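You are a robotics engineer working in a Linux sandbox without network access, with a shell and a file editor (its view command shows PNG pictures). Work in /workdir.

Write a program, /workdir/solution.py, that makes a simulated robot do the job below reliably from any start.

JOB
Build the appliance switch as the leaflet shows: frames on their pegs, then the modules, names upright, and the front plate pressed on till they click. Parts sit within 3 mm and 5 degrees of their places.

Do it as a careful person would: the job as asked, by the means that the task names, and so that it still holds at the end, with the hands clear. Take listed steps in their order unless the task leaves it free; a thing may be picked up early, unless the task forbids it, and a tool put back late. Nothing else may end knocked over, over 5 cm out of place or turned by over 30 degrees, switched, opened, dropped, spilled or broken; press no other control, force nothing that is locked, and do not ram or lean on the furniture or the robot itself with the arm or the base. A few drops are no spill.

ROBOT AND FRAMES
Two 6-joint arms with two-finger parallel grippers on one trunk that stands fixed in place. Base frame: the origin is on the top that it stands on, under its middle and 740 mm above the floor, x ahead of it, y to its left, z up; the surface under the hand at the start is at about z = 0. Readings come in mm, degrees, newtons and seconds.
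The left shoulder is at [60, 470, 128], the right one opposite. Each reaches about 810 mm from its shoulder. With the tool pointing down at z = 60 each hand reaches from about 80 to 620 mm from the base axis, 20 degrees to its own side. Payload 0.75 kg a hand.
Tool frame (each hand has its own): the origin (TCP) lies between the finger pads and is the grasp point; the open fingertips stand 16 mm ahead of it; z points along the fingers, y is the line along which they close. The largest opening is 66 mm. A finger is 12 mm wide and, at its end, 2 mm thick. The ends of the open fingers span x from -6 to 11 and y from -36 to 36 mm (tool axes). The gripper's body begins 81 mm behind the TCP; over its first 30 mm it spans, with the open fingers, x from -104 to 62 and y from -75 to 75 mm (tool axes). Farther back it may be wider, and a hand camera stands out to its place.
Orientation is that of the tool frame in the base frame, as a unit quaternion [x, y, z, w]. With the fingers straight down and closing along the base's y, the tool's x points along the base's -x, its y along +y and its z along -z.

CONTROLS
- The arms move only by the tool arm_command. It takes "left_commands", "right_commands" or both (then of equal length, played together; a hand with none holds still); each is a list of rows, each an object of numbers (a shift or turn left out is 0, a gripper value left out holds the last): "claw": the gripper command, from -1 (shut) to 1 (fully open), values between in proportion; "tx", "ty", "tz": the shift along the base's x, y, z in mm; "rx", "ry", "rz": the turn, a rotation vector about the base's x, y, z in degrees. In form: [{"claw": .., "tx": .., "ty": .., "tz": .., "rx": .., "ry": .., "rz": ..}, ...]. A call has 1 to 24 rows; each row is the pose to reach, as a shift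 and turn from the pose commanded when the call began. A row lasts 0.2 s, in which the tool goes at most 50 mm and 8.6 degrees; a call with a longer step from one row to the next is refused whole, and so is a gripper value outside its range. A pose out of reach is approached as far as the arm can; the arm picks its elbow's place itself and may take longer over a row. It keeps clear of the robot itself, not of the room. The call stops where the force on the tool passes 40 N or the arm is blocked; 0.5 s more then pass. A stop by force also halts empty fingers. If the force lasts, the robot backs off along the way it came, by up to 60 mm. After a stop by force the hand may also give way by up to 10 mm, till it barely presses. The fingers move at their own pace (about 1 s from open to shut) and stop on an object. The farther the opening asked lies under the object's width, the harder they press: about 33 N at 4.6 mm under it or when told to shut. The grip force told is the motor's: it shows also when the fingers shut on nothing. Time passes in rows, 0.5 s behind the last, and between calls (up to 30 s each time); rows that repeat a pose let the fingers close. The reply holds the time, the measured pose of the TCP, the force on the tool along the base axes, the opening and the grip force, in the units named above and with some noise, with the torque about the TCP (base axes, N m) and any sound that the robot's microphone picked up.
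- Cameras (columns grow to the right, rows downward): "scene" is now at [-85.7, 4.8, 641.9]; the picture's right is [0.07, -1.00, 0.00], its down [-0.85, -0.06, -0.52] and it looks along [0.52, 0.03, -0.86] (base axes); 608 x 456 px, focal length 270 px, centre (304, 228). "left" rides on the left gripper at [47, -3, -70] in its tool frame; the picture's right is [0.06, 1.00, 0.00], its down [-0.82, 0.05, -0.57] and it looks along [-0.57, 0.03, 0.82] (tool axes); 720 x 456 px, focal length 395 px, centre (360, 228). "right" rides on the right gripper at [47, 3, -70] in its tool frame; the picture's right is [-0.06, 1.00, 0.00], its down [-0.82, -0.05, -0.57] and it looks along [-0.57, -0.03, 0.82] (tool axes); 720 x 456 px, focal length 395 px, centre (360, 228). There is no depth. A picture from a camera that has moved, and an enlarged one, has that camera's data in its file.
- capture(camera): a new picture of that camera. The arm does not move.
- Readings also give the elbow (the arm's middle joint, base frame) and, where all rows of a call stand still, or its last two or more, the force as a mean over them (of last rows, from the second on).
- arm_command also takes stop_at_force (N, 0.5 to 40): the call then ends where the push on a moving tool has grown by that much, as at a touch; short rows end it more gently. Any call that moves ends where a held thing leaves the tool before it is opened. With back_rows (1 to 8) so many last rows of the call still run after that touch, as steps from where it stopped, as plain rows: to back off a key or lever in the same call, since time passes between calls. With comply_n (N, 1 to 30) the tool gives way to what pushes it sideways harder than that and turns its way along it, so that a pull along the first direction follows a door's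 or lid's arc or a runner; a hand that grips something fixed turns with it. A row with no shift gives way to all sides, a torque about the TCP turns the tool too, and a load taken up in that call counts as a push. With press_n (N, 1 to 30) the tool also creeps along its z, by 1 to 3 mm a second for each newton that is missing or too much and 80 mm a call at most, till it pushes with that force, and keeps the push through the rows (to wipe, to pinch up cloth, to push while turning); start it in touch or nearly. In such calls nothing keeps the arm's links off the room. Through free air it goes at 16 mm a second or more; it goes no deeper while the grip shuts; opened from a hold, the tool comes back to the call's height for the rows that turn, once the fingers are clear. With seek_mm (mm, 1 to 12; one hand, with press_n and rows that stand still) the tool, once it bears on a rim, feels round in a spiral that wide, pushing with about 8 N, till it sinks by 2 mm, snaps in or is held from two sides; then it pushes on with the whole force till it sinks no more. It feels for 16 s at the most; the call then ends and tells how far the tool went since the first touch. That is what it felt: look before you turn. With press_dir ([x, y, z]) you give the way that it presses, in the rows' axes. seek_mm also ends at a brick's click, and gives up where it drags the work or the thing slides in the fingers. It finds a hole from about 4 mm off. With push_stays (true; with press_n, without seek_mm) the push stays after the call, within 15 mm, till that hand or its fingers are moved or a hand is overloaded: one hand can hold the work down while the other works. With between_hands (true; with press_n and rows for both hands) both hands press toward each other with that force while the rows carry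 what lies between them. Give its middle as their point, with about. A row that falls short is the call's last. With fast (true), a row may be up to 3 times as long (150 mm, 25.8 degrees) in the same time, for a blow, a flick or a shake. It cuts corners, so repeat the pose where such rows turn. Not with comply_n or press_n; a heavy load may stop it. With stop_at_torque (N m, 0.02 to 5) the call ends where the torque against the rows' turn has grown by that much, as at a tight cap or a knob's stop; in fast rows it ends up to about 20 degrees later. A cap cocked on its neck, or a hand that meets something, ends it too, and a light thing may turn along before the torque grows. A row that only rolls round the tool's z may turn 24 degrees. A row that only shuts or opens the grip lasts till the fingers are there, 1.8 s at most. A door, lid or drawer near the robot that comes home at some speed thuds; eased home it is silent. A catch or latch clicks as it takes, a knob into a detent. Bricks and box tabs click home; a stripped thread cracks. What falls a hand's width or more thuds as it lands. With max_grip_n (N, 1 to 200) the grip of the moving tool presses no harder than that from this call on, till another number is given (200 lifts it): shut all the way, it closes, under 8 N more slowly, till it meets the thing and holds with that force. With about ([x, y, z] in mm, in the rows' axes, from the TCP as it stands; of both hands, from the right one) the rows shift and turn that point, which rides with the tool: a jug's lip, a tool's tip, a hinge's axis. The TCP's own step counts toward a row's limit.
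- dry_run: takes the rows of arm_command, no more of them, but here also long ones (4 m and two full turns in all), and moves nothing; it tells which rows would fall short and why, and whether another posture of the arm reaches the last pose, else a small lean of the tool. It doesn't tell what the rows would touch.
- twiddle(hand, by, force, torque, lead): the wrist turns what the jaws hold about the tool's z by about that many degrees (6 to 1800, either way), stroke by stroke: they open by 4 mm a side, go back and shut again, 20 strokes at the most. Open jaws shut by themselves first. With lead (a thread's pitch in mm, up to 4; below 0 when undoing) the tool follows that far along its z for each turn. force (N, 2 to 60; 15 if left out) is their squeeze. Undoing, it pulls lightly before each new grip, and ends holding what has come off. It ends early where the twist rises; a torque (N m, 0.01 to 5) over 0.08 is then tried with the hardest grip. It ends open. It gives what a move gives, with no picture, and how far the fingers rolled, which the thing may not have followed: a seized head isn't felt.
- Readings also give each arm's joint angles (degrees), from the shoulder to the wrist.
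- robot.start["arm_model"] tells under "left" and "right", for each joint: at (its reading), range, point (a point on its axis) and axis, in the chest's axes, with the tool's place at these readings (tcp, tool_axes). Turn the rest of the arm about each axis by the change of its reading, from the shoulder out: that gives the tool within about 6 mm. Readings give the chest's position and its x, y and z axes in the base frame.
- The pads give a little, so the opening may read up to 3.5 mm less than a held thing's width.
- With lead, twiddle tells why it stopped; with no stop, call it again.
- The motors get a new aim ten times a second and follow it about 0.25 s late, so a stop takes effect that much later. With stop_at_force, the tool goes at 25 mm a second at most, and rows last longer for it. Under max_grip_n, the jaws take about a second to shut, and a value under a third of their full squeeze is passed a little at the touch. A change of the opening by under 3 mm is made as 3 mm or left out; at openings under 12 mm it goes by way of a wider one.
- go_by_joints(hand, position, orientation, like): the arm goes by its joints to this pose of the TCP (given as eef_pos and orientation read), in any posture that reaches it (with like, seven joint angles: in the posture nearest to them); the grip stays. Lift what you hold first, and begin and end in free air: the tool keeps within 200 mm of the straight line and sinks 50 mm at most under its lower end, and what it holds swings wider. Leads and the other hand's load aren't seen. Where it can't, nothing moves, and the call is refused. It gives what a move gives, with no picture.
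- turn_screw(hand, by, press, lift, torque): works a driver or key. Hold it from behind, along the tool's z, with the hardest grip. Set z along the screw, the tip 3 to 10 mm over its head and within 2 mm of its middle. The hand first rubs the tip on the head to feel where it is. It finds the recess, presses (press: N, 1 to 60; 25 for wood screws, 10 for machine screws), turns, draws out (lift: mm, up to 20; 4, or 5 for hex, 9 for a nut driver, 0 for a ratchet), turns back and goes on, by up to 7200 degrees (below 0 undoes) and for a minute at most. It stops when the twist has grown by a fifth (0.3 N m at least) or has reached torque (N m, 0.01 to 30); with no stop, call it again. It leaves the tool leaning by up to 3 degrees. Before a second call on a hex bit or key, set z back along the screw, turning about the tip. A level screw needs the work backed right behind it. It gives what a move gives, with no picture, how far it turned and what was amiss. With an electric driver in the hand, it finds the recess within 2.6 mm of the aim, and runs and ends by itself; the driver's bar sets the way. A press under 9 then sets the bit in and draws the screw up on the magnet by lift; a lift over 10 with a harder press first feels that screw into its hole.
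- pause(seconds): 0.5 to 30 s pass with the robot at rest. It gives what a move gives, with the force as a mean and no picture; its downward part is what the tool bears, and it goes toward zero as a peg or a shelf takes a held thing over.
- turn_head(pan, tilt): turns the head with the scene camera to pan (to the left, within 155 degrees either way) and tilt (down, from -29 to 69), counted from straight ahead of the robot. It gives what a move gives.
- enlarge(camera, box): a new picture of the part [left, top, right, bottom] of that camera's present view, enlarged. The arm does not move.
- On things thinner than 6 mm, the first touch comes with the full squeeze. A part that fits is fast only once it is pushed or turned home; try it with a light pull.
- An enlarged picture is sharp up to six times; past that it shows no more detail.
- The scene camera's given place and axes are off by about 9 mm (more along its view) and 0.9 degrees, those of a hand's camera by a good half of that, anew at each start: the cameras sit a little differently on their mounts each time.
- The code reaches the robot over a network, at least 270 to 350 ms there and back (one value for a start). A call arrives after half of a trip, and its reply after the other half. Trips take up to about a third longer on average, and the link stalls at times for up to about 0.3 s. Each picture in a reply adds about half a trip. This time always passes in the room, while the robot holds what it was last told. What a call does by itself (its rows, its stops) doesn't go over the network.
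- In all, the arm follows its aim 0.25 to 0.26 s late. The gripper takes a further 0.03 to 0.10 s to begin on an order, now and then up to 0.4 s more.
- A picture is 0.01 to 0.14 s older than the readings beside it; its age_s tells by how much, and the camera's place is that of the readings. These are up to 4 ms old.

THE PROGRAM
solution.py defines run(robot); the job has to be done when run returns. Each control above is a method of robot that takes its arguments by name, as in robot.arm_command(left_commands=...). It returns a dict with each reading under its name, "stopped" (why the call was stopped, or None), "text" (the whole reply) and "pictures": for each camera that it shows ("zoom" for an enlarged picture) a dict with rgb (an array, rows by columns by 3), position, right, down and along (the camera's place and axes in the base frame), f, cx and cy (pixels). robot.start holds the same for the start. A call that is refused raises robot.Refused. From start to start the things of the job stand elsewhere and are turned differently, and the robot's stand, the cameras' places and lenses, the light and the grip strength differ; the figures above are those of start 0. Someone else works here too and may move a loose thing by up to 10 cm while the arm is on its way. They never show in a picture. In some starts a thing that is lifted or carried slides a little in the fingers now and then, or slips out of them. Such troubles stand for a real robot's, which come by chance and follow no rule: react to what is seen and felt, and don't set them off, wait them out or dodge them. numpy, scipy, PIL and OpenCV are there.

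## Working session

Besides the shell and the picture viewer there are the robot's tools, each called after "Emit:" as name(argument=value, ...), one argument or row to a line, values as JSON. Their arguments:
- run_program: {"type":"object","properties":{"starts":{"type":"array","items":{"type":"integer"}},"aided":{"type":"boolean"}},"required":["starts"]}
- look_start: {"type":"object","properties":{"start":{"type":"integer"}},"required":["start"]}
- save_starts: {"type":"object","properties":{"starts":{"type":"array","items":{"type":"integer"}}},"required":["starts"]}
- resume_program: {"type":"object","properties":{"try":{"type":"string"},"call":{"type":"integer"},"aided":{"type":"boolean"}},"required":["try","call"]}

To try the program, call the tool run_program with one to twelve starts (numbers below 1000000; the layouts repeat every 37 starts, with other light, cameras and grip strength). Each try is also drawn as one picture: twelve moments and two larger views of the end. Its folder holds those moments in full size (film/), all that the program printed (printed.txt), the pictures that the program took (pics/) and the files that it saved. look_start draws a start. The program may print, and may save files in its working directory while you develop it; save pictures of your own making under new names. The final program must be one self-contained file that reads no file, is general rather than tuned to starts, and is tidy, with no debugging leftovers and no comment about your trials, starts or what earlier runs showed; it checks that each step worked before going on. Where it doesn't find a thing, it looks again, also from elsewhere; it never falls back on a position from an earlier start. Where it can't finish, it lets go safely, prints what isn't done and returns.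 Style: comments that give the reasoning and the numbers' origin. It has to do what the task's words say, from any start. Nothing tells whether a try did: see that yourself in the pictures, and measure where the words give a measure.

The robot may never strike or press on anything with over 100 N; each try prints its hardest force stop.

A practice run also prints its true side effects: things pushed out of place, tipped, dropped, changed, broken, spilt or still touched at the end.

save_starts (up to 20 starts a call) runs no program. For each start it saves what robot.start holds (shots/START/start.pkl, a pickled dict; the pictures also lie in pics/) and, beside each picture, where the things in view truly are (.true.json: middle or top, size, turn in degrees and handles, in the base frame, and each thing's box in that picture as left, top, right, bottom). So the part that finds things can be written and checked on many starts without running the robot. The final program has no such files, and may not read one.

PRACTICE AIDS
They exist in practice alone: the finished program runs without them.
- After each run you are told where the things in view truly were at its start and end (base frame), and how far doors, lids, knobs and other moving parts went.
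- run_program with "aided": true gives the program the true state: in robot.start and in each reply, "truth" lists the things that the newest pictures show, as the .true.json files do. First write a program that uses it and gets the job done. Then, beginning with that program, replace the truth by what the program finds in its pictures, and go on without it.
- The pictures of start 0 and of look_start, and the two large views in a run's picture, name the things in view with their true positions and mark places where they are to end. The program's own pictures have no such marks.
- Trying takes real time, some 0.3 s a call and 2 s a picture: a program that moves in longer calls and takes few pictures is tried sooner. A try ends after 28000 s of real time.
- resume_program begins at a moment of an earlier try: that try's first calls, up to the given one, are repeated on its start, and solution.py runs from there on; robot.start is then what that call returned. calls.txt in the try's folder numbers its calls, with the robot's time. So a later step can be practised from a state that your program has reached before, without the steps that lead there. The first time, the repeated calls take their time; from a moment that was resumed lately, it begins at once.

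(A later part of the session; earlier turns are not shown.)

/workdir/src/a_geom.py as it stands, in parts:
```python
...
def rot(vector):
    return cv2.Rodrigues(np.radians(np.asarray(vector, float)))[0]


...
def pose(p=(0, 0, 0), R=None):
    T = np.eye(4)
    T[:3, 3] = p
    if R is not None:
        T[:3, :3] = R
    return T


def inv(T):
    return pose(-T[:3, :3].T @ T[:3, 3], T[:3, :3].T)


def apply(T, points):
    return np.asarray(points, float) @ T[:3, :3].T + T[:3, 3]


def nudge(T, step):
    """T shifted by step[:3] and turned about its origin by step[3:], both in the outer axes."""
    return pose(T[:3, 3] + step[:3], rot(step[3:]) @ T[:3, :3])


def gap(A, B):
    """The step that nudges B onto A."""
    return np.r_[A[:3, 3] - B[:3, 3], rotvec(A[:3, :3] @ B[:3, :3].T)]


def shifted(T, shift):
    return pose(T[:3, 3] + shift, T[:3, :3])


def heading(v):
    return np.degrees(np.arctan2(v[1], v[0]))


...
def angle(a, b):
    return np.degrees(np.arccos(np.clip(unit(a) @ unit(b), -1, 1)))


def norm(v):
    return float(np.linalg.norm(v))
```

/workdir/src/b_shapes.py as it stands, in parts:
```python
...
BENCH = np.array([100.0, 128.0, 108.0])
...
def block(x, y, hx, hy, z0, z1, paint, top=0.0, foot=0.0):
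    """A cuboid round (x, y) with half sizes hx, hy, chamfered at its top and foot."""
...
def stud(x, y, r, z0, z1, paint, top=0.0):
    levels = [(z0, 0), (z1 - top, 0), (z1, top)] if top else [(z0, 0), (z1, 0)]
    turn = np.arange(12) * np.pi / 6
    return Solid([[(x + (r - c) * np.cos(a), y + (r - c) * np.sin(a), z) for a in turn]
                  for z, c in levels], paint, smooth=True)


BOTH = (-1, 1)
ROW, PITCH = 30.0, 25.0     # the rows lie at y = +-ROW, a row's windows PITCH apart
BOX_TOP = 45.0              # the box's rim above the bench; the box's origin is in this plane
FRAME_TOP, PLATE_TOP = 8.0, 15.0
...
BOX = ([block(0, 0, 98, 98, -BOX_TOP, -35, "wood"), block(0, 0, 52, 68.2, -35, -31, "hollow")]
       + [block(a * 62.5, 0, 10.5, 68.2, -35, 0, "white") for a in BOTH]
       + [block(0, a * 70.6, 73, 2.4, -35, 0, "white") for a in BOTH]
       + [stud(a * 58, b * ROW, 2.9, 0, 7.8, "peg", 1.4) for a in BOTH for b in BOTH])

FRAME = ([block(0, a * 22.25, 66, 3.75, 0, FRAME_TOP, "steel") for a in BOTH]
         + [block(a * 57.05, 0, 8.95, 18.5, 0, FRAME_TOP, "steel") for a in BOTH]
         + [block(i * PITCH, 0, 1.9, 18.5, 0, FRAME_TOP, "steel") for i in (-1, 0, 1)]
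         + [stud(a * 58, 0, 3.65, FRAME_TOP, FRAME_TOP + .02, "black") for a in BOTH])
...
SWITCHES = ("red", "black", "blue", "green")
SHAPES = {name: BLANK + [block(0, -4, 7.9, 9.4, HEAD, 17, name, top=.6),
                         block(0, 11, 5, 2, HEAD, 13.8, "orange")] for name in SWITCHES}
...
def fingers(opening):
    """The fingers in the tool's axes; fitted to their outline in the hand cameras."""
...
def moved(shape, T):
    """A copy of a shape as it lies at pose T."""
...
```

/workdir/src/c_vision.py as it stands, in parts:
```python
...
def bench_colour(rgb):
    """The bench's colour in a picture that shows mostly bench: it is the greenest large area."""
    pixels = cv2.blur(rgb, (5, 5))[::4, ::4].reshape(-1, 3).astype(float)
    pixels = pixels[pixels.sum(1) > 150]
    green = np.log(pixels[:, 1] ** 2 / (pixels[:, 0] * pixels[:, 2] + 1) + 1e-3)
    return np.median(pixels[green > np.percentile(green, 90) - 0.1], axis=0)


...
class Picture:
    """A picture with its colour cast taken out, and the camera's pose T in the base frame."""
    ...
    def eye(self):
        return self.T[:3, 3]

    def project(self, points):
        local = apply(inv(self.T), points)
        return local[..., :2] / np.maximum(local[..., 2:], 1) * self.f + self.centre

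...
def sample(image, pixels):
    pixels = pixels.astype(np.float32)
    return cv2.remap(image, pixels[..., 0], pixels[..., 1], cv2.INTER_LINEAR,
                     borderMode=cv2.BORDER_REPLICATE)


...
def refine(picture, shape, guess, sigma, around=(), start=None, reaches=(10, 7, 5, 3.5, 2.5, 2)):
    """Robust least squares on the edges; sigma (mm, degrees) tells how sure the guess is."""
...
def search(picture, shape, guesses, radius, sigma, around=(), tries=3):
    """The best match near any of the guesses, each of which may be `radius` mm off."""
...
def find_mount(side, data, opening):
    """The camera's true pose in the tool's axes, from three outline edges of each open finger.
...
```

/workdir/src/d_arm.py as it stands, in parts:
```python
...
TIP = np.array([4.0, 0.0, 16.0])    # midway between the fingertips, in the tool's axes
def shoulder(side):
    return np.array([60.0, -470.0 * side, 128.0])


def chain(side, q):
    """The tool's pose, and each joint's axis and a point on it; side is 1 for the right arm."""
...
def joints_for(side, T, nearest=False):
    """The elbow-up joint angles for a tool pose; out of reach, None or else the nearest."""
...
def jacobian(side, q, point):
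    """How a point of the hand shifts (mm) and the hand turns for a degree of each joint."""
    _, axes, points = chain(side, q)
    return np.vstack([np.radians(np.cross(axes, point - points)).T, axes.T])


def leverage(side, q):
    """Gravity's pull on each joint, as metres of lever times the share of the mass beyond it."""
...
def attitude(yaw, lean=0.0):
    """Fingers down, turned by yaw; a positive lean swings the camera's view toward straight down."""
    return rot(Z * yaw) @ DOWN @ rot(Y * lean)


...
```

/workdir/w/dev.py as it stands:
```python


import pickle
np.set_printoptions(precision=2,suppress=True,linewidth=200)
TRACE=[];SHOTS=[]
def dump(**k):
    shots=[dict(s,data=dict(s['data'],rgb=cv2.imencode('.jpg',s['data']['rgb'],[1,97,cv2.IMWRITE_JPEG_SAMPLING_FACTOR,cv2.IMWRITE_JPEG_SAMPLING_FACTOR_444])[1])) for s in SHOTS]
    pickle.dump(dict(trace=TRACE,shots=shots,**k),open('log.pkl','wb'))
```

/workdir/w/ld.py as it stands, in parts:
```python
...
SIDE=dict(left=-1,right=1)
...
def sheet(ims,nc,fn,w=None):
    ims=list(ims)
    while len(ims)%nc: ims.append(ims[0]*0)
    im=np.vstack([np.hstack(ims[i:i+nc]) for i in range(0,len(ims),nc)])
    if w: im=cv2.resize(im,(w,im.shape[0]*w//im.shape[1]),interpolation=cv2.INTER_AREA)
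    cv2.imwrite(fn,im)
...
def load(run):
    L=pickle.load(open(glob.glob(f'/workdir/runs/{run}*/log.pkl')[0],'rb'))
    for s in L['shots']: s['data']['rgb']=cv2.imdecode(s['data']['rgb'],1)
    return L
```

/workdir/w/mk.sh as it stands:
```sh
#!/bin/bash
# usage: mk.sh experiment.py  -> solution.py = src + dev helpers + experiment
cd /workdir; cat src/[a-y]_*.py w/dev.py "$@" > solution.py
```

```bash
cd /workdir; python3 - <<'EOF'
s=open('/workdir/src/b_shapes.py').read()
a=s.index('BOX = ('); b=s.index('FRAME = (')
s=s[:a]+'''BOX = ([block(0, 0, 100, 95, -BOX_TOP, -34.4, "wood"), block(0, 0, 52.1, 68.1, -34.4, -31, "hollow")]
       + [block(a * 62.5, 0, 10.4, 68.1, -34.4, 0, "white") for a in BOTH]
       + [block(0, a * 70.5, 72.9, 2.4, -34.4, 0, "white") for a in BOTH]
       + [stud(a * 58, b * ROW, 2.85, 0, 7.8, "peg", 1.4) for a in BOTH for b in BOTH])

'''+s[b:]
s=s.replace("BOX_TOP = 45.0 ","BOX_TOP = 44.5 ")
open('/workdir/src/b_shapes.py','w').write(s)
EOF
python3 w/t3.py > /dev/null; cat > w/t5.py <<'EOF'
exec(open('/workdir/w/ld.py').read())
obs=pickle.load(open('w/obs7.pkl','rb'))
def fit(h,terms,show=False):
    O=[o for o in obs if o['h']==h and o['kind']=='box' and o['score']>.6]; s=SIDE[h]
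    sig=np.r_[np.ones(6)*2*('off' in terms),np.ones(6)*2*('grav' in terms),np.ones(6)*('play' in terms),np.ones(6)*.02*('gain' in terms),np.array([1,1,1,.3,.3,.3])*('mount' in terms),np.array([2,2,2,.5,.5,.5])*('base' in terms),np.ones(6)*('sign' in terms)]
    def res(x,raw=False):
        e=x[3:]*sig; out=[]
        for o in O:
            q=o['q']; lev=leverage(s,q); qq=q+e[:6]+e[6:12]*lev*np.array([1,1,1,5,5,5])+e[12:18]*np.sign(o['lead'])+e[18:24]*(q-np.array([60,40,50,0,90,0]))+e[36:42]*np.tanh(lev/.005)
            T=nudge(chain(s,qq)[0],np.zeros(6)); T=pose(shoulder(s))@nudge(np.eye(4),e[30:36])@pose(-shoulder(s))@T
            W=T@nudge(o['mount'],e[24:30])@inv(o['C'])@o['m']
            g=gap(W,pose((x[0],x[1],44.5),rot(Z*x[2])))
            out.append(g if raw else g/np.array([.5,.5,.5,.25,.25,.15]))
        return np.array(out) if raw else np.r_[np.ravel(out),x[3:]]
    r=least_squares(res,np.r_[292,-57,-88,np.zeros(42)],loss='soft_l1'); g=res(r.x,True)
    print(h,terms,'box',r.x[:3],'rms',np.sqrt((g**2).mean(0)))
    e=(r.x[3:]*sig).reshape(-1,6)
    for n,v in zip(('off','grav','play','gain','mount','base','sign'),e):
        if n in terms: print('    ',n,v*(100 if n=='gain' else 1))
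    if show:
        for o,gg in zip(O,g): print(o['i'],o['q'].round(0),np.sign(o['lead']),leverage(s,o['q']),gg)
for h in SIDE:
    for t in (['off'],['off','grav'],['off','grav','play'],['off','grav','sign'],['off','grav','gain'],['off','grav','mount'],['off','grav','play','gain','mount','sign']): fit(h,t,t==['off','grav'])
EOF
python3 w/t5.py
```

```text
left ['off'] box [292.09 -60.16 -89.99] rms [0.41 0.32 0.14 0.1  0.11 0.04]
     off [ 0.03 -0.01  0.18 -0.14 -0.78 -2.33]
left ['off', 'grav'] box [292.49 -60.67 -89.97] rms [0.37 0.33 0.12 0.09 0.1  0.04]
     off [ 0.01  0.19 -0.35 -0.16 -0.76 -2.32]
     grav [-0.   -0.08  0.72 -0.56  0.33  0.  ]
0 [69. 39. 44. -0. 98. 39.] [-1. -1.  1. -1.  1. -1.] [ 0.    1.04  0.46  0.   -0.   -0.  ] [-0.41  0.24 -0.07  0.04  0.09 -0.04]
1 [68. 27. 70. -2. 72.  9.] [-1. -1.  1. -1. -1. -1.] [0.   0.95 0.47 0.   0.02 0.  ] [-0.04  0.48  0.16  0.14 -0.08 -0.02]
2 [ 66.  37.  46.  -0.  96. -25.] [-1. -1.  1. -1. -1. -1.] [0.   1.03 0.46 0.   0.   0.  ] [ 0.24 -0.28  0.1   0.05 -0.1  -0.04]
3 [ 61.  20.  85.  11.  58. -33.] [-1.  1. -1. -1.  1.  1.] [ 0.    0.87  0.47 -0.01  0.03  0.  ] [ 0.22  0.1   0.11  0.09 -0.03  0.04]
4 [ 58.   8.  89.  12.  67. -35.] [-1. -1.  1.  1.  1. -1.] [ 0.    0.73  0.48 -0.02  0.02 -0.  ] [ 0.44  0.02 -0.1   0.09 -0.07  0.05]
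5 [ 57.  38.  53.  18.  89. -35.] [ 1.  1. -1. -1.  1.  1.] [ 0.    1.04  0.46 -0.03  0.    0.  ] [-0.01 -0.32  0.05 -0.04 -0.1   0.05]
6 [ 73.  23.  79. -13.  65. -12.] [ 1. -1.  1. -1. -1.  1.] [0.   0.9  0.47 0.02 0.02 0.  ] [ 0.14  0.13  0.11  0.14 -0.14 -0.01]
7 [ 60.  32.  56.   9.  86. -60.] [ 1. -1.  1.  1. -1.  1.] [ 0.    0.99  0.47 -0.01  0.01  0.  ] [ 0.26 -0.83  0.11  0.07 -0.07  0.05]
8 [ 67.  41.  46.   0.  93. -23.] [ 1. -1. -1.  1. -1.  1.] [ 0.    1.07  0.46 -0.    0.   -0.  ] [-0.03 -0.05 -0.02  0.08  0.06 -0.03]
9 [ 70.  48.  30.   0. 103.  90.] [ 1.  1. -1. -1.  1.  1.] [ 0.    1.11  0.45 -0.   -0.   -0.  ] [-0.93  0.02 -0.18  0.01  0.13 -0.02]
10 [72. 21. 57. -2. 97. 21.] [ 1. -1. -1. -1. -1. -1.] [0.   0.87 0.46 0.   0.01 0.  ] [-0.32  0.19 -0.18 -0.11 -0.18 -0.03]
left ['off', 'grav', 'play'] box [292.44 -60.6  -89.98] rms [0.31 0.33 0.1  0.08 0.11 0.04]
     off [ 0.01  0.15 -0.25 -0.13 -0.79 -2.34]
     grav [ 0.   -0.08  0.66 -0.43  0.12 -0.  ]
     play [-0.02  0.    0.01  0.02 -0.   -0.02]
left ['off', 'grav', 'sign'] box [292.57 -60.79 -89.99] rms [0.36 0.33 0.12 0.09 0.11 0.04]
     off [ 0.01  0.19 -0.32 -0.15 -0.76 -2.35]
     grav [ 0.   -0.1   0.76 -0.06  0.11  0.  ]
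     sign [ 0.    0.05 -0.08 -0.05  0.04  0.  ]
left ['off', 'grav', 'gain'] box [292.7  -60.7  -89.96] rms [0.27 0.36 0.07 0.07 0.11 0.02]
     off [ 0.02 -0.16 -0.18 -0.12 -0.76 -2.35]
     grav [-0.    0.26  0.34  0.19 -0.15  0.  ]
     gain [-0.62 -0.24  0.15  0.01 -0.01  0.01]
left ['off', 'grav', 'mount'] box [292.29 -60.77 -89.86] rms [0.12 0.11 0.1  0.08 0.08 0.02]
     off [-0.    0.25 -0.2  -0.2  -0.63 -2.14]
     grav [-0.   -0.1   0.16 -0.16  0.31 -0.  ]
     mount [ 0.01 -0.44  0.33  0.09 -0.11  0.06]
left ['off', 'grav', 'play', 'gain', 'mount', 'sign'] box [292.5  -61.15 -89.88] rms [0.08 0.08 0.07 0.07 0.07 0.01]
     off [ 0.    0.02 -0.15 -0.18 -0.68 -2.18]
     grav [ 0.    0.2  -0.07  0.02 -0.05 -0.  ]
     play [-0.01  0.01  0.01 -0.    0.02 -0.01]
     gain [-0.28 -0.26  0.14  0.06  0.31 -0.01]
     mount [ 0.01 -0.47 -0.07  0.08 -0.08  0.07]
     sign [ 0.    0.01 -0.04 -0.01  0.08  0.  ]
right ['off'] box [281.51 -50.55 -88.14] rms [0.85 0.56 0.22 0.27 0.2  0.11]
     off [ 0.1  -0.16  0.16  4.6  -0.86 -2.44]
right ['off', 'grav'] box [281.46 -50.68 -88.13] rms [0.84 0.55 0.22 0.27 0.2  0.11]
     off [ 0.1  -0.18  0.35  4.6  -0.87 -2.45]
     grav [-0.   -0.01 -0.32  0.08 -0.11  0.  ]
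19 [61. 26. 61.  9. 98. 62.] [-1.  1.  1. -1.  1. -1.] [ 0.    0.92  0.45 -0.01 -0.01 -0.  ] [-1.66 -0.25  0.24 -0.5  -0.09  0.17]
20 [65. 18. 79. -0. 82. 35.] [-1. -1.  1. -1. -1. -1.] [0.   0.83 0.46 0.   0.   0.  ] [-0.99 -0.28 -0.09 -0.38 -0.03  0.07]
21 [64. 12. 95. -1. 63.  5.] [-1. -1.  1. -1. -1. -1.] [ 0.    0.76  0.45  0.    0.01 -0.  ] [-0.28 -0.47 -0.41 -0.35 -0.27 -0.14]
22 [ 63.  28.  58.   0. 104.   3.] [-1.  1. -1. -1.  1. -1.] [ 0.    0.93  0.44 -0.   -0.02 -0.  ] [-0.24 -0.07  0.24 -0.19 -0.14  0.15]
23 [ 61.  18.  80.   0.  82. -29.] [ 1. -1.  1. -1. -1.  1.] [ 0.    0.83  0.46 -0.    0.   -0.  ] [ 0.15  0.03 -0.13  0.11 -0.17 -0.03]
24 [ 55.   8. 105.  14.  52. -42.] [-1. -1.  1.  1. -1. -1.] [ 0.    0.7   0.45 -0.02  0.02  0.  ] [ 0.42 -0.16 -0.2   0.04 -0.23 -0.13]
25 [ 49.  -5. 108.  15.  63. -46.] [-1. -1.  1.  1.  1. -1.] [ 0.    0.55  0.47 -0.02  0.02 -0.  ] [ 0.24  0.07  0.27 -0.01 -0.26 -0.09]
26 [ 68.   9. 102. -12.  55. -15.] [-1. -1.  1.  1. -1. -1.] [0.   0.71 0.45 0.01 0.02 0.  ] [ 0.37 -0.41 -0.1  -0.03 -0.33 -0.21]
27 [ 51.  22.  82.  18.  78. -44.] [-1. -1. -1.  1. -1. -1.] [ 0.    0.86  0.44 -0.03 -0.    0.  ] [ 0.45  0.15 -0.01  0.12 -0.16 -0.  ]
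28 [ 54.  16.  84.   9.  75. -68.] [ 1. -1.  1. -1. -1. -1.] [ 0.    0.81  0.46 -0.01  0.01 -0.  ] [ 0.32  1.02  0.04  0.03 -0.2  -0.01]
29 [  54.   28.   69.    9.   85. -107.] [-1.  1. -1. -1. -1. -1.] [ 0.    0.94  0.45 -0.01 -0.   -0.  ] [ 0.6   1.54 -0.28  0.18  0.15  0.04]
30 [ 65.  35.  52.  -6. 106. -26.] [-1.  1. -1.  1.  1. -1.] [ 0.    0.99  0.44  0.01 -0.02  0.  ] [ 0.3   0.32  0.21 -0.07 -0.11  0.11]
31 [ 62.  23.  80.  -0.  77. -28.] [-1.  1.  1. -1. -1. -1.] [0.   0.87 0.45 0.   0.   0.  ] [ 0.11 -0.05  0.2   0.07 -0.24 -0.07]
32 [66. 24. 74.  0. 81. 86.] [-1. -1. -1.  1. -1. -1.] [ 0.    0.9   0.46 -0.    0.    0.  ] [-2.06  0.44 -0.27 -0.62  0.22  0.03]
33 [68.  3. 84. -2. 88. 17.] [ 1. -1.  1. -1.  1. -1.] [0.   0.65 0.47 0.   0.01 0.  ] [-1.17 -0.55  0.2  -0.34 -0.14  0.08]
right ['off', 'grav', 'play'] box [281.71 -50.5  -88.16] rms [0.83 0.43 0.24 0.27 0.19 0.11]
     off [ 0.07  0.22 -0.05  4.62 -0.84 -2.45]
     grav [ 0.   -0.41  0.39  0.18 -0.02  0.  ]
     play [-0.    0.03 -0.04  0.03 -0.05 -0.01]
right ['off', 'grav', 'sign'] box [281.43 -50.96 -88.16] rms [0.82 0.54 0.22 0.27 0.2  0.11]
     off [ 0.08 -0.21  0.27  4.6  -0.89 -2.44]
     grav [-0.    0.03 -0.15 -0.62  0.59  0.  ]
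     sign [ 0.   -0.05  0.07  0.07 -0.07  0.  ]
right ['off', 'grav', 'gain'] box [281.48 -50.36 -88.19] rms [0.63 0.56 0.15 0.23 0.18 0.13]
     off [ 0.09  0.34  0.21  4.65 -0.99 -2.4 ]
     grav [ 0.   -0.58  0.26  0.56 -1.6  -0.  ]
     gain [-1.12  0.14 -0.51 -0.6  -1.11 -0.09]
right ['off', 'grav', 'mount'] box [282.32 -49.83 -88.6 ] rms [0.19 0.12 0.17 0.1  0.08 0.04]
     off [ 0.01 -0.08  0.44  4.43 -1.09 -2.  ]
     grav [ 0.   -0.21 -0.37 -0.3  -0.44  0.  ]
     mount [-1.16 -0.05  0.18 -0.38  0.06 -0.03]
right ['off', 'grav', 'play', 'gain', 'mount', 'sign'] box [282.2  -49.76 -88.51] rms [0.12 0.11 0.14 0.1  0.07 0.04]
     off [ 0.    0.12  0.37  4.45 -1.08 -2.12]
     grav [-0.   -0.44 -0.4   0.17 -0.44 -0.  ]
     play [-0.02  0.01 -0.    0.01 -0.01 -0.04]
     gain [-0.08  0.13 -0.02 -0.1   0.08 -0.02]
     mount [-1.16 -0.1   0.1  -0.39  0.05 -0.03]
     sign [ 0.    0.03  0.09 -0.04  0.01  0.  ]
```

```bash
cd /workdir; python3 - <<'EOF'
exec(open('/workdir/w/ld.py').read())
L=load('007'); S=L['shots']
ims=[cv2.resize(x['rgb'][...,::-1].copy(),(900,600)) for x in (S[-2]['data'],S[-1]['data'],*L['extra'])]
ims=[(255*(i/255.)**.55).astype('u1') for i in ims]
sheet(ims,2,'w/a.png'); print(chain(1,L['Rq'])[0]); print([{k:v for k,v in e.items() if k!='rgb'} for e in L['extra']],L['extra'][0]['rgb'].shape)
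EOF
```

```text
[[  -0.     -1.     -0.01  250.7 ]
 [  -1.      0.     -0.01 -152.2 ]
 [   0.01    0.01   -1.    146.4 ]
 [   0.      0.      0.      1.  ]]
[{'position': array([-85.7,   4.8, 641.9]), 'right': array([ 0.07, -1.  ,  0.  ]), 'down': array([-0.85, -0.06, -0.52]), 'along': array([ 0.52,  0.03, -0.86]), 'f': 546.7, 'cx': 8.1, 'cy': 340.5, 'age_s': 0.072}, {'position': array([-85.7,   4.8, 641.9]), 'right': array([ 0.07, -1.  ,  0.  ]), 'down': array([-0.85, -0.06, -0.52]), 'along': array([ 0.52,  0.03, -0.86]), 'f': 546.7, 'cx': 8.1, 'cy': 340.5, 'age_s': 0.098}] (456, 608, 3)
```

View /workdir/w/a.png

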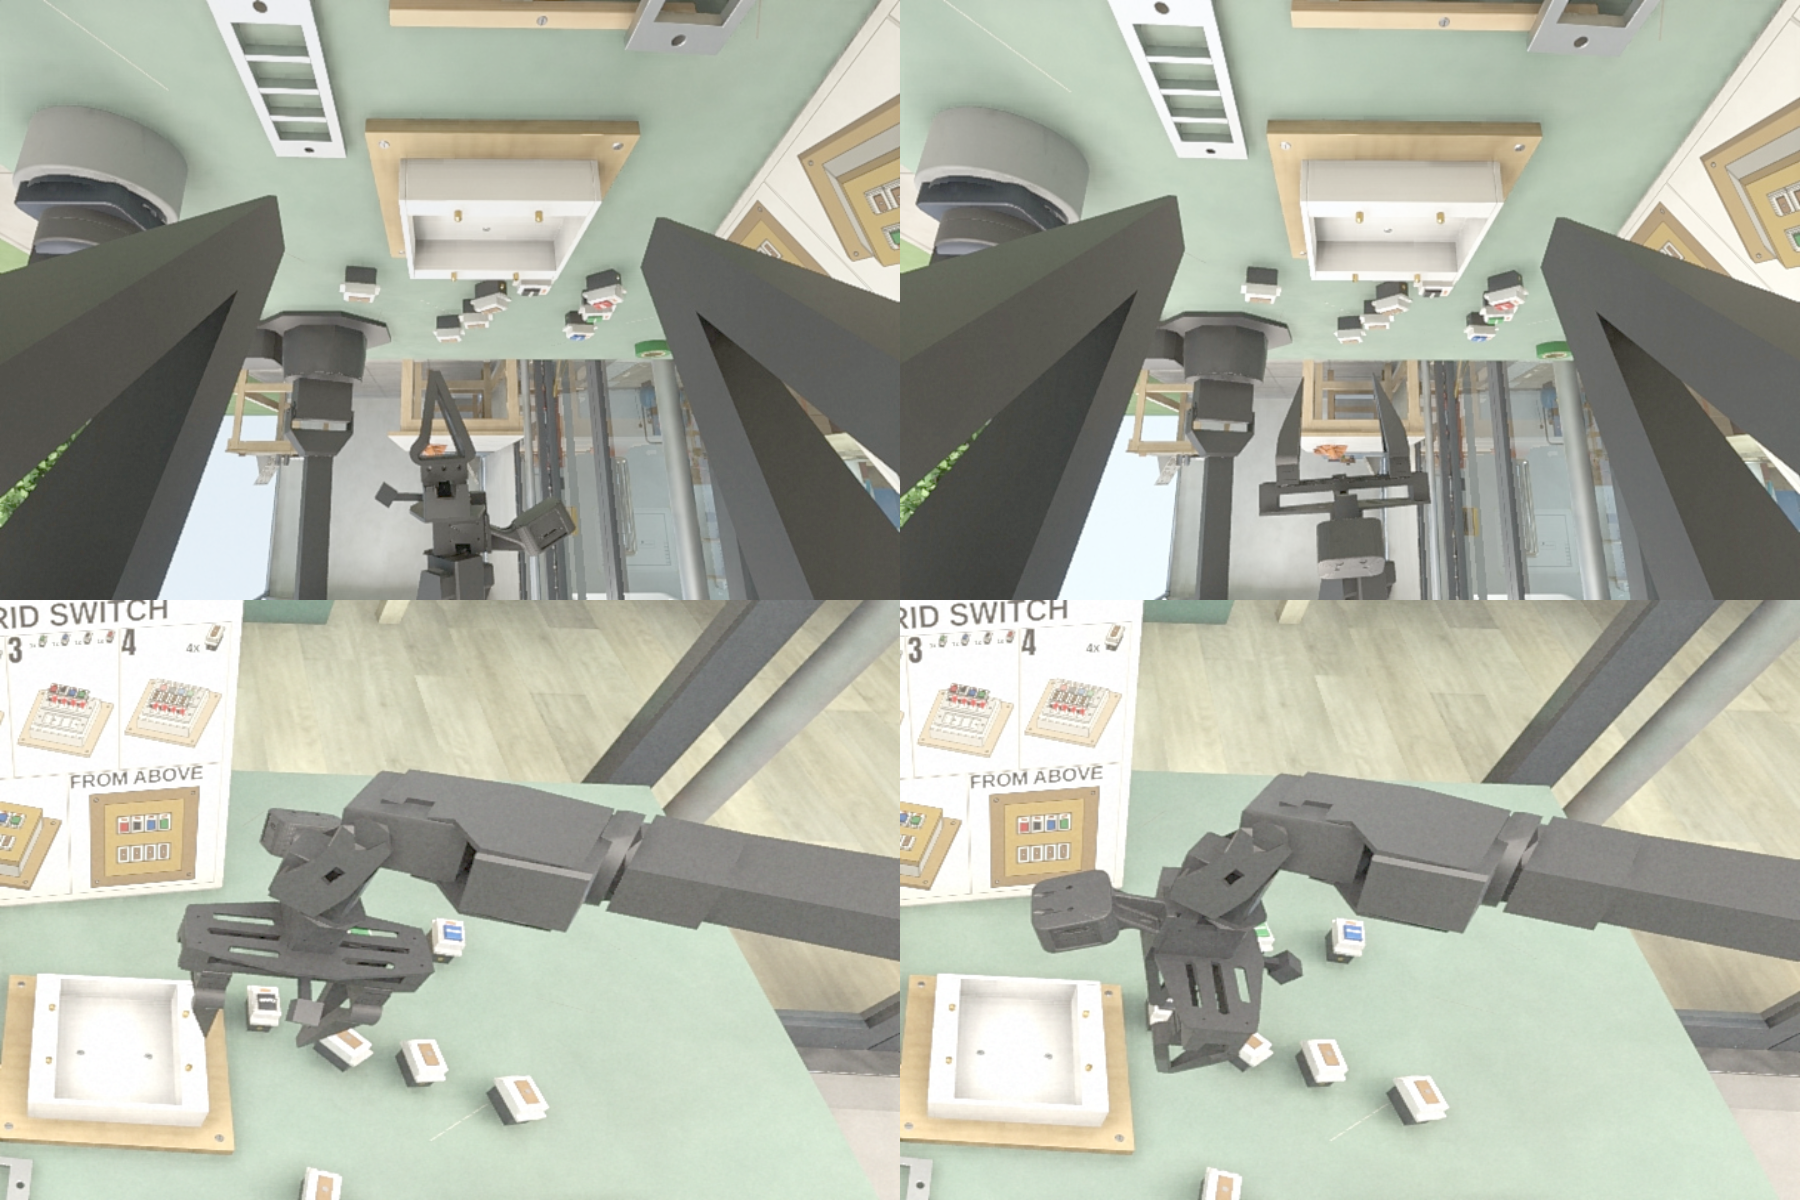

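```bash
cd /workdir; cat > w/t6.py <<'EOF'
exec(open('/workdir/w/ld.py').read())
L=load('007'); S=L['shots']
ims=[]
for s,yaw,ax in((S[-2],0,0),(S[-1],90,1)):
    C=chain(-1,s['q']+[0.03,-0.01,0.18,-0.14,-0.78,-2.33])[0]@s['mount']
    qr=L['Rq'].copy()
    if yaw==0: qr[5]+=90
    T=chain(1,qr+[0.1,-0.16,0.16,4.6,-0.86,-2.44])[0]
    T=pose((292.1,-60.2,0),rot(Z*-90))@inv(pose((281.5,-50.5,0),rot(Z*-88.14)))@T
    p=Picture(s['data'],C,BENCH)
    u,v=np.meshgrid(np.arange(-130,130,.3),np.arange(-200,40,.3))
    P=np.zeros(u.shape+(3,)); P[...,ax]=u; P[...,2]=v
    im=sample(s['data']['rgb'],p.project(apply(T,P)))[...,::-1]; im=(255*(im/255.)**.6).astype('u1').copy()
    for a in range(-120,130,20): x=int((a+130)/.3); cv2.line(im,(x,0),(x,800),(0,0,255),1); cv2.putText(im,str(a),(x+2,14),0,.45,(0,0,255),1)
    for a in range(-180,40,20): y=int((a+200)/.3); cv2.line(im,(0,y),(900,y),(0,0,255),1); cv2.putText(im,str(a),(2,y-2),0,.45,(0,0,255),1)
    ims.append(im)
sheet(ims,2,'w/a.png')
EOF
python3 w/t6.py
```

```text
(no output)
```

View /workdir/w/a.png

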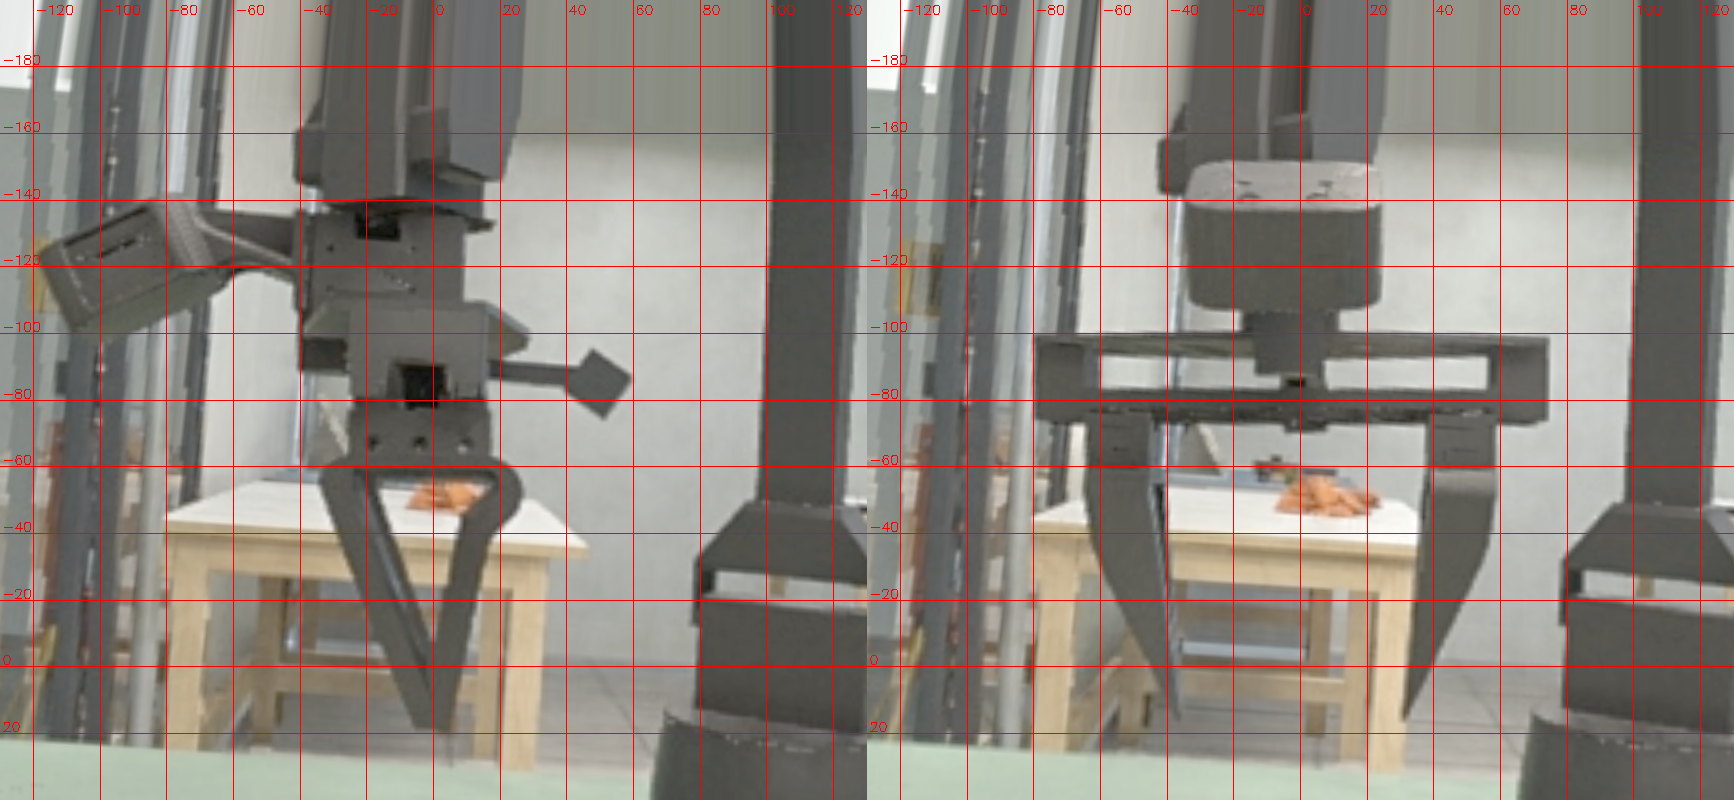

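```bash
cd /workdir; cat >> src/d_arm.py <<'EOF'


# The hand as balls (x, y, z, radius), measured from side views: the rail, the camera on its stalk,
# the housing opposite and the wrist. The radii hold a margin of about 6 mm.
HAND = np.array([(x, y, -87, 23) for x in (-20, 18) for y in (-62, -31, 0, 31, 62)]
                + [(54, 0, -85, 19), (35, 0, -88, 15), (-50, 0, -125, 24)]
                + [(x, y, z, 27) for x, z in ((-97, -115), (-78, -123)) for y in (-10, 10)]
                + [(0, 0, z, 44) for z in (-125, -160, -200)], float)


def hand_balls(opening, load=()):
    back = np.array([0, 4, 9, 15, 23, 33, 45, 60, 76.0])
    front, rear = 8.87 + 0.21 * back + 0.15 * np.maximum(back - 45, 0), -0.93 - 0.36 * back
    near, far = opening / 2 + 0.1 * back, opening / 2 + 2.07 + np.minimum(0.41 * back, 25)
    balls = [np.c_[x, s * y, 16 - back, back / 20] for s in BOTH for y in (near, far)
             for x in (front, (front + rear) / 2, rear)]
    for solid in load:
        ends = solid.corners[solid.edges]
        points = np.vstack([solid.corners, ends.mean(1)])
        balls.append(np.c_[points, np.zeros(len(points))])
    return np.vstack([HAND] + balls)


def clearance(balls, solids):
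    """The least gap between balls and the bench or any of the solids, 60 mm at the most."""
    gaps = [60.0, (balls[:, 2] - balls[:, 3]).min()]
    low, high = balls[:, :3].min(0) - 100, balls[:, :3].max(0) + 100
    for solid in solids:
        if norm(solid.centre - np.clip(solid.centre, low, high)) < solid.radius:
            outside = (solid.normals @ balls[:, :3].T - solid.offsets[:, None]).max(0)
            gaps.append((outside - balls[:, 3]).min())
    return min(gaps)
EOF
cat > src/e_motion.py <<'EOF'


# ---------------------------------------------------------------------------------------------
# Moving. Two things stand between a command and the fingertips. Each joint rests anywhere within a
# band of friction round its aim, so every row leads each joint by that band in the way it turns.
# And each joint truly stands some degrees off its reading, which pictures of the box reveal.
# ---------------------------------------------------------------------------------------------

# Measured by stepping each joint to and fro: its spring (N m a degree) and half its band (degrees).
SPRING = np.array([0.75, 4.6, 4.0, 0.175, 0.65, 0.18])
BAND = np.array([0.38, 0.15, 0.3, 0.25, 0.25, 0.4])
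BAND_PER_PULL = np.array([0, 0.7, 0, 0, 0, 0])
SAG_PER_PULL = np.array([0, 1.2, 1.0, 0, 0, 0])
# The joints' ranges less a margin; the elbow is kept bent and the wrist off its straight line.
LOWEST = np.array([-100, -98, 24, -110, 14, -170])
HIGHEST = np.array([120, 66, 170, 110, 122, 170])


class Trouble(Exception):
    """A step did not work; the job looks round and goes on from what it sees."""


class Arm:
    def __init__(self, robot, name):
        self.robot, self.name, self.side = robot, name, 1 if name == "right" else -1
        self.lead = np.zeros(6)             # how far each joint's aim is ahead of it, sag aside
        self.error = np.zeros(12)           # joint offsets, then how far each gives to gravity
        self.load = []                      # the held thing's solids, in the tool's axes
        self.clicks = 0
        self.take(robot.start)
        self.first = robot.start["pictures"][name]
        self.told_mount = inv(self.told) @ self.camera_told(self.first)
        self.bench = bench_colour(self.first["rgb"])
        self.mount = find_mount(self.side, self.first, self.opening)[0]

    @staticmethod
    def camera_told(data):
        axes = Rotation.from_matrix(np.c_[data["right"], data["down"], data["along"]])
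        return pose(data["position"], axes.as_matrix())

    def take(self, reply):
        self.told = pose(reply[self.name + "_eef_pos"],
                         Rotation.from_quat(reply[self.name + "_orientation"]).as_matrix())
        self.q = joints_for(self.side, self.told, True)
        self.opening = reply[self.name + "_opening"]
        self.clicks += reply["text"].count("click")

    def true_pose(self, q):
        return chain(self.side, q + self.deviation(q))[0]

    def deviation(self, q):
        return self.error[:6] + self.error[6:] * leverage(self.side, q)

    @property
    def T(self):
        """Where the tool truly is."""
        return self.true_pose(self.q)

    def reading_for(self, T):
        q = joints_for(self.side, T, True)
        return q - self.deviation(q - self.error[:6])

    def strain(self, T):
        """Infinite for a pose out of reach; else it grows as elbow and wrist straighten."""
        q = joints_for(self.side, T)
        if q is None or (q - self.error[:6] < LOWEST).any() or (q - self.error[:6] > HIGHEST).any():
            return np.inf
        return (max(55 - q[2], 0) / 10) ** 2 + (max(35 - q[4], 0) / 10) ** 2 + (q[3] / 50) ** 2

    def balls(self, T, hand):
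        """The hand's balls at a pose, and some for the forearm."""
        elbow, wrist = chain(self.side, joints_for(self.side, T, True))[2][[2, 4]]
        forearm = [np.r_[wrist + s * (elbow - wrist), 45] for s in (0.2, 0.4, 0.7, 1)]
        return np.vstack([np.c_[apply(T, hand[:, :3]), hand[:, 3]], forearm])

    def sag(self, q):
        return SAG_PER_PULL * leverage(self.side, q)

    def band(self, q):
        return BAND + BAND_PER_PULL * np.abs(leverage(self.side, q))

    def line(self, A, B, pace):
        """Poses on a straight line; the hand turns as the joints would, so within their ranges."""
        a, b = joints_for(self.side, A, True), joints_for(self.side, B, True)
        turn = np.abs(b - a)[[0, 3, 4, 5]].sum() / 2 + angle(A[:3, 2], B[:3, 2]) / 2
        turn = max(turn, abs(b[5] - a[5]) + abs(b[0] - a[0]))
        rows = int(np.ceil(max(norm((B - A)[:3, 3]) / pace, turn / 7, 0.01)))
        # The first and last rows are half as long, so that a held thing isn't jerked.
        shares = np.r_[np.arange(0.5, rows) / rows, 1] if rows > 1 else [1]
        return [pose((A + s * (B - A))[:3, 3], chain(self.side, a + s * (b - a))[0][:3, :3])
                for s in shares]

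    def play(self, aims):
        """Sends joint aims (readings plus leads) as rows, in as many calls as that takes."""
        origin = chain(self.side, self.q + self.lead - self.sag(self.q))[0]
        poses, last = [], origin
        for aim in aims:
            target = chain(self.side, aim - self.sag(aim))[0]
            step = gap(target, last)
            parts = int(max(norm(step[:3]) / 48, norm(step[3:]) / 8.3)) + 1
            poses += [nudge(last, step * (i + 1) / parts) for i in range(parts)]
            last = target
        for i in range(0, len(poses), 24):
            rows = [dict(zip(("tx", "ty", "tz", "rx", "ry", "rz"), map(float, gap(T, origin))))
                    for T in poses[i:i + 24]]
            origin = poses[i:i + 24][-1]
            reply = self.robot.arm_command(**{self.name + "_commands": rows})
            before = self.q
            self.take(reply)
            TRACE.append((self.name, before, self.lead, np.array(aims), self.q, reply["text"]))  #DEV
            if reply["stopped"]:
                self.lead = np.zeros(6)
                raise Trouble("the %s arm stopped: %s" % (self.name, reply["stopped"]))
        self.lead = aims[-1] - self.q

    def follow(self, poses, touching=False):
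        before, last, lead, aims = self.q, self.q, self.lead, []
        for T in poses:
            q = self.reading_for(T)
            band = self.band(q)
            lead = np.where(np.abs(q - last) > 0.02, np.sign(q - last) * band,
                            np.clip(lead, -band, band))
            aims.append(q + lead)
            last = q
        self.play(aims)
        if not touching:
            # A joint that slid in free air stands at its band's edge, whatever the sums say.
            self.lead = np.where(np.abs(self.q - before) > 0.25, lead,
                                 np.clip(self.lead, -band, band))

    def off(self, T):
        """How far the hand is from T: mm at the fingertips, with a degree counted as 1 mm."""
        here = self.T
        return max(norm(apply(T, TIP) - apply(here, TIP)), norm(gap(T, here)[3:]))

    def move(self, T, within=6.0, pace=30.0, tries=4, touching=False):
        """Goes straight to T, and again from the readings till it is near enough."""
        for _ in range(tries):
            if self.off(T) < within:
                return True
            self.follow(self.line(self.T, T, pace), touching)
        return self.off(T) < within

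    def push(self, force, rows=4):
        """Winds up each joint's spring so that the fingertips push with just this force (N).

        A command straight beyond the touch would push sideways about as hard as forward.
        """
        torque = np.degrees(jacobian(self.side, self.q, apply(self.told, TIP))[:3].T @ force) / 1000
        lead = torque / SPRING + np.clip(torque / SPRING, -self.band(self.q), self.band(self.q))
        shares = np.minimum(np.arange(1, rows + 2) / rows, 1)
        self.play([self.q + self.lead + s * (lead - self.lead) for s in shares])

    def open_to(self, width):
        rows = [{"claw": float(np.clip(width / 33 - 1, -1, 1))}]
        before = self.q
        reply = self.robot.arm_command(**{self.name + "_commands": rows})
        self.take(reply)
        self.lead = self.lead + before - self.q
        TRACE.append((self.name, before, self.lead, width, self.q, reply["text"]))  #DEV

    def look(self):
        data = self.robot.capture(camera=self.name)["pictures"][self.name]
        self.told = self.camera_told(data) @ inv(self.told_mount)
        self.q = joints_for(self.side, self.told, True)
        SHOTS.append(dict(name=self.name, data=data, q=self.q, opening=self.opening, T=self.T @ self.mount, mount=self.mount, bench=self.bench, call=len(TRACE), fits=[]))  #DEV
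        return self.picture(data, self.q)

    def picture(self, data, q):
        T = self.true_pose(q)
        return Picture(data, T @ self.mount, self.bench, moved(fingers(self.opening), T))

    def view(self, target, distance, R, up=10.0):
        """The tool's pose from which the camera sees a point `up` degrees above its axis."""
        ray = np.array([0, -np.sin(np.radians(up)), np.cos(np.radians(up))])
        return pose(target - R @ apply(self.mount, distance * ray), R)


def calibrate(arms, sightings, box):
    """Fits the joints' errors so that all sightings (arm, readings, match, camera) show one box."""
    sigma = np.r_[1.5, 1, 1, 3, 3, 3, 0, 0.7, 0.7, 3, 3, 0]
    noise = np.diag([0.8, 0.8, 0.5, 0.25, 0.25, 0.2]) ** 2

    def misfit(x):
        for arm, error in zip(arms, x[3:].reshape(-1, 12)):
            arm.error = error * sigma
        T = pose((x[0], x[1], BOX_TOP), rot(Z * x[2]))
        off = [np.linalg.solve(np.linalg.cholesky(match.spread + noise),
                               gap(arm.true_pose(q) @ arm.mount @ inv(camera) @ match.T, T))
               for arm, q, match, camera in sightings]
        return np.r_[np.arcsinh(np.ravel(off) / 2) * 2, x[3:]]
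    x = least_squares(misfit, np.r_[box[:2, 3], heading(box[:3, 0]), np.zeros(24)]).x
    worst = np.abs(misfit(x)[:-24]).max()
    return pose((x[0], x[1], BOX_TOP), rot(Z * x[2])), worst
EOF
cat > w/x2.py <<'EOF'
def say(*a): print(*a)
def fit(p,shape,m,tag):
    SHOTS[-1]['fits'].append((tag,shape,m.T,m.score)); return m
def grasp(z,flip,lean):
    R=attitude(flip,lean); return pose(np.array([0,0,z+5*abs(np.sin(np.radians(lean)))])-R@TIP,R)
def extra(reply_text):
    return [l for l in reply_text.split('\n') if not l.startswith(('left_','right_','chest','head','t:','left joints','right joints'))]
def status(a,tag,ref=None):
    t=TRACE[-1][-1]; f=[l for l in t.split('\n') if l.startswith(a.name+'_wrist_force') or l.startswith(a.name+'_mean')]
    print('  ',tag,gap(a.T,ref) if ref is not None else '',f[-1].split(':')[1],'open',a.opening,extra(t))
def pick(a,kind,T0,G,wide):
    a.open_to(wide)
    pre=T0@G@pose((0,0,-45))
    a.move(shifted(a.T,Z*max(0,130-a.T[2,3]))); a.move(shifted(pre,Z*70)); a.move(pre,3)
    p=a.look(); m=fit(p,SHAPES[kind],search(p,SHAPES[kind],[T0],15,(8,8,2,1,1,5)),kind); print(kind,'seen',m.score,gap(m.T,T0),np.sqrt(np.diag(m.spread)))
    T=m.T@G
    a.move(T@pose((0,0,-14)),1.5,15); a.move(T,0.8,5,5); status(a,'at grasp',T)
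    a.open_to(0); status(a,'shut',T)
    a.move(shifted(T,Z*12),3,6); a.move(shifted(T,Z*110),8)
    p=a.look(); m=fit(p,SHAPES[kind],search(p,SHAPES[kind],[a.T@inv(G)],4,(3,3,3,4,4,4)),'held'); print('held',m.score,gap(m.T,a.T@inv(G)),np.sqrt(np.diag(m.spread)),a.opening)
    return inv(a.T)@m.T
def place(a,kind,H,box,built,local,heights,depth):
    goal=box@local
    a.move(shifted(goal@inv(H),Z*(depth+45)),8)
    for h in heights:
        a.move(shifted(goal@inv(H),Z*(depth+h)),1.0,8,5)
        p=a.look(); T=a.T
        m=fit(p,SHAPES[kind],refine(p,SHAPES[kind],T@H,(2,2,2,3,3,3),moved(built,box)),'held'); print(' held',m.score,gap(m.T,T@H)); H=inv(T)@m.T
        p.blockers+=moved(SHAPES[kind],m.T)
        m=fit(p,built,search(p,built,[box],6,(3,3,2,.7,.7,.7)),'box'); print(' box',m.score,m.points,gap(m.T,box),np.sqrt(np.diag(m.spread))); box=m.T; goal=box@local
    T=goal@inv(H)
    n=len(TRACE); a.move(shifted(T,Z*(depth+heights[-1])),0.6,3,8); status(a,'aligned in %d'%(len(TRACE)-n),T)
    h=depth+heights[-1]
    for i in range(12):
        a.follow(a.line(a.T,shifted(T,Z*(h-4)),2),True); status(a,'down',T)
        h2=gap(a.T,T)[2]
        if h2>h-1: break
        h=h2
    return T,box,H
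def check(a,kind,box,built,local):
    p=a.look(); 
    m=fit(p,built,search(p,built,[box],6,(3,3,2,.7,.7,.7),moved(SHAPES[kind],box@local)),'box'); box=m.T
    m2=fit(p,SHAPES[kind],search(p,SHAPES[kind],[box@local],5,(3,3,3,3,3,3),moved(built,box)),'placed'); print(' check',m.score,m2.score,gap(inv(box)@m2.T,local),np.sqrt(np.diag(m2.spread)))
    return inv(box)@m2.T
def run(robot):
    try: go(robot)
    finally: dump()
def go(robot):
    L,R=Arm(robot,'left'),Arm(robot,'right'); things=robot.start['truth']
    box=pose((285,-52,BOX_TOP),rot(Z*-90)); sight=[]
    def park(a): a.move(shifted(a.T,Z*max(0,150-a.T[2,3]))); a.move(pose((230,-430*a.side,230),attitude(0)))
    for a,o in((R,L),(L,R)):
        park(o)
        for d,yaw,lean in((230,10,-5),(200,70,-15),(220,130,-12)):
            a.move(a.view(box[:3,3],d,attitude(yaw*a.side,lean))); p=a.look()
            m=fit(p,BOX,search(p,BOX,[nudge(box,np.r_[0,0,0,0,0,k]) for k in(-5,0,5)],35,(20,20,15,5,5,5)),'box'); print(m.score); sight.append((a,a.q,m,p.T))
    box,worst=calibrate((L,R),sight,box); print(box[:3,3],heading(box[:3,0]),worst,L.error,R.error)
    built=list(BOX)
    for t,y in zip([t for t in things if 'frame' in t['name']],(-30,30)):
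        T0=pose((*t['centre'][:2],t['foot_top_z'][0]),rot(Z*t['yaw'])); G=grasp(1.8,0,-12); local=pose((0,y,0))
        H=pick(L,'frame',T0,G,66)
        T,b,H=place(L,'frame',H,box,built,local,(20,3),7.8)
        L.push(-6*Z); status(L,'6N',T); L.push(0*Z); status(L,'0N',T)
        L.open_to(56); status(L,'open',T); L.move(shifted(L.T,Z*12),4,4,1); status(L,'up',T);L.move(shifted(T,Z*60),8); L.open_to(66)
        built+=moved(FRAME,check(L,'frame',b,built,local))
    park(L)
    mods=[t for t in things if 'module' in t['name']]; fx=iter(range(4))
    for t in sorted(mods,key=lambda t:(SWITCHES+('fuse',)).index(t['name'].split()[0])):
        kind=t['name'].split()[0]
        local=pose(((next(fx) if kind=='fuse' else SWITCHES.index(kind))*25-37.5,-30 if kind=='fuse' else 30,8))
        T0=pose((*t['centre'][:2],22),rot(Z*t['yaw']))
        G={'red':grasp(4.5,180,-15),'black':grasp(4.5,0,15),'blue':grasp(4.5,0,30),'green':grasp(4.5,180,-30)}.get(kind,grasp(4.5,180,0))
        print(kind,R.strain(T0@G),R.strain(box@local@G),joints_for(1,T0@G),joints_for(1,box@local@G))
        H=pick(R,kind,T0,G,52)
        T,b,H=place(R,kind,H,box,built,local,(22,3),22); c=R.clicks
        for F in(6,10,14,18,23,28):
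            R.push(-F*Z); status(R,'%dN'%F,T)
            if R.clicks>c: break
        R.push(0*Z); status(R,'0N',T)
        R.open_to(44); status(R,'open',T); R.move(shifted(R.T,Z*15),4,4,1); R.move(T@pose((0,0,-45)),8)
        check(R,kind,b,built,local); built+=moved(SHAPES[kind],local)
    park(R)
    t=[t for t in things if 'plate' in t['name']][0]
    T0=pose((*t['centre'][:2],0),rot(Z*(t['yaw']-180))); G=grasp(9.5,0,-12); local=pose()
    H=pick(L,'plate',T0,G,50)
    T,b,H=place(L,'plate',H,box,built,local,(20,3),13)
    L.push(0*Z); L.open_to(31); status(L,'open',T); L.move(shifted(L.T,Z*15),4,4,1); L.move(shifted(T,Z*80),8); L.open_to(66)
    check(L,'plate',b,built,local)
    L.open_to(0); T=b@grasp(15,0,-12); L.move(shifted(T,Z*20),1.5,10); h=20
    for i in range(8):
        L.follow(L.line(L.T,shifted(T,Z*(h-4)),2),True); status(L,'down',T); h2=gap(L.T,T)[2]
        if h2>h-1: break
        h=h2
    c=L.clicks
    for F in(6,10,14,18,23,28,33):
        L.push(-F*Z); status(L,'%dN'%F,T)
        if L.clicks>c: break
    L.push(0*Z); status(L,'0N',T); L.move(shifted(T,Z*80),8); L.open_to(66); check(L,'plate',b,built,local); park(L)
EOF
sed -i "s/pickle.dump(dict(trace/for s in shots: s['fits']=[(t,[vars(x) for x in sh],T,sc) for t,sh,T,sc in s.get('fits',[])]\n    pickle.dump(dict(trace/" w/dev.py
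w/mk.sh w/x2.py; python3 -c "import solution"
```

```text
(no output)
```

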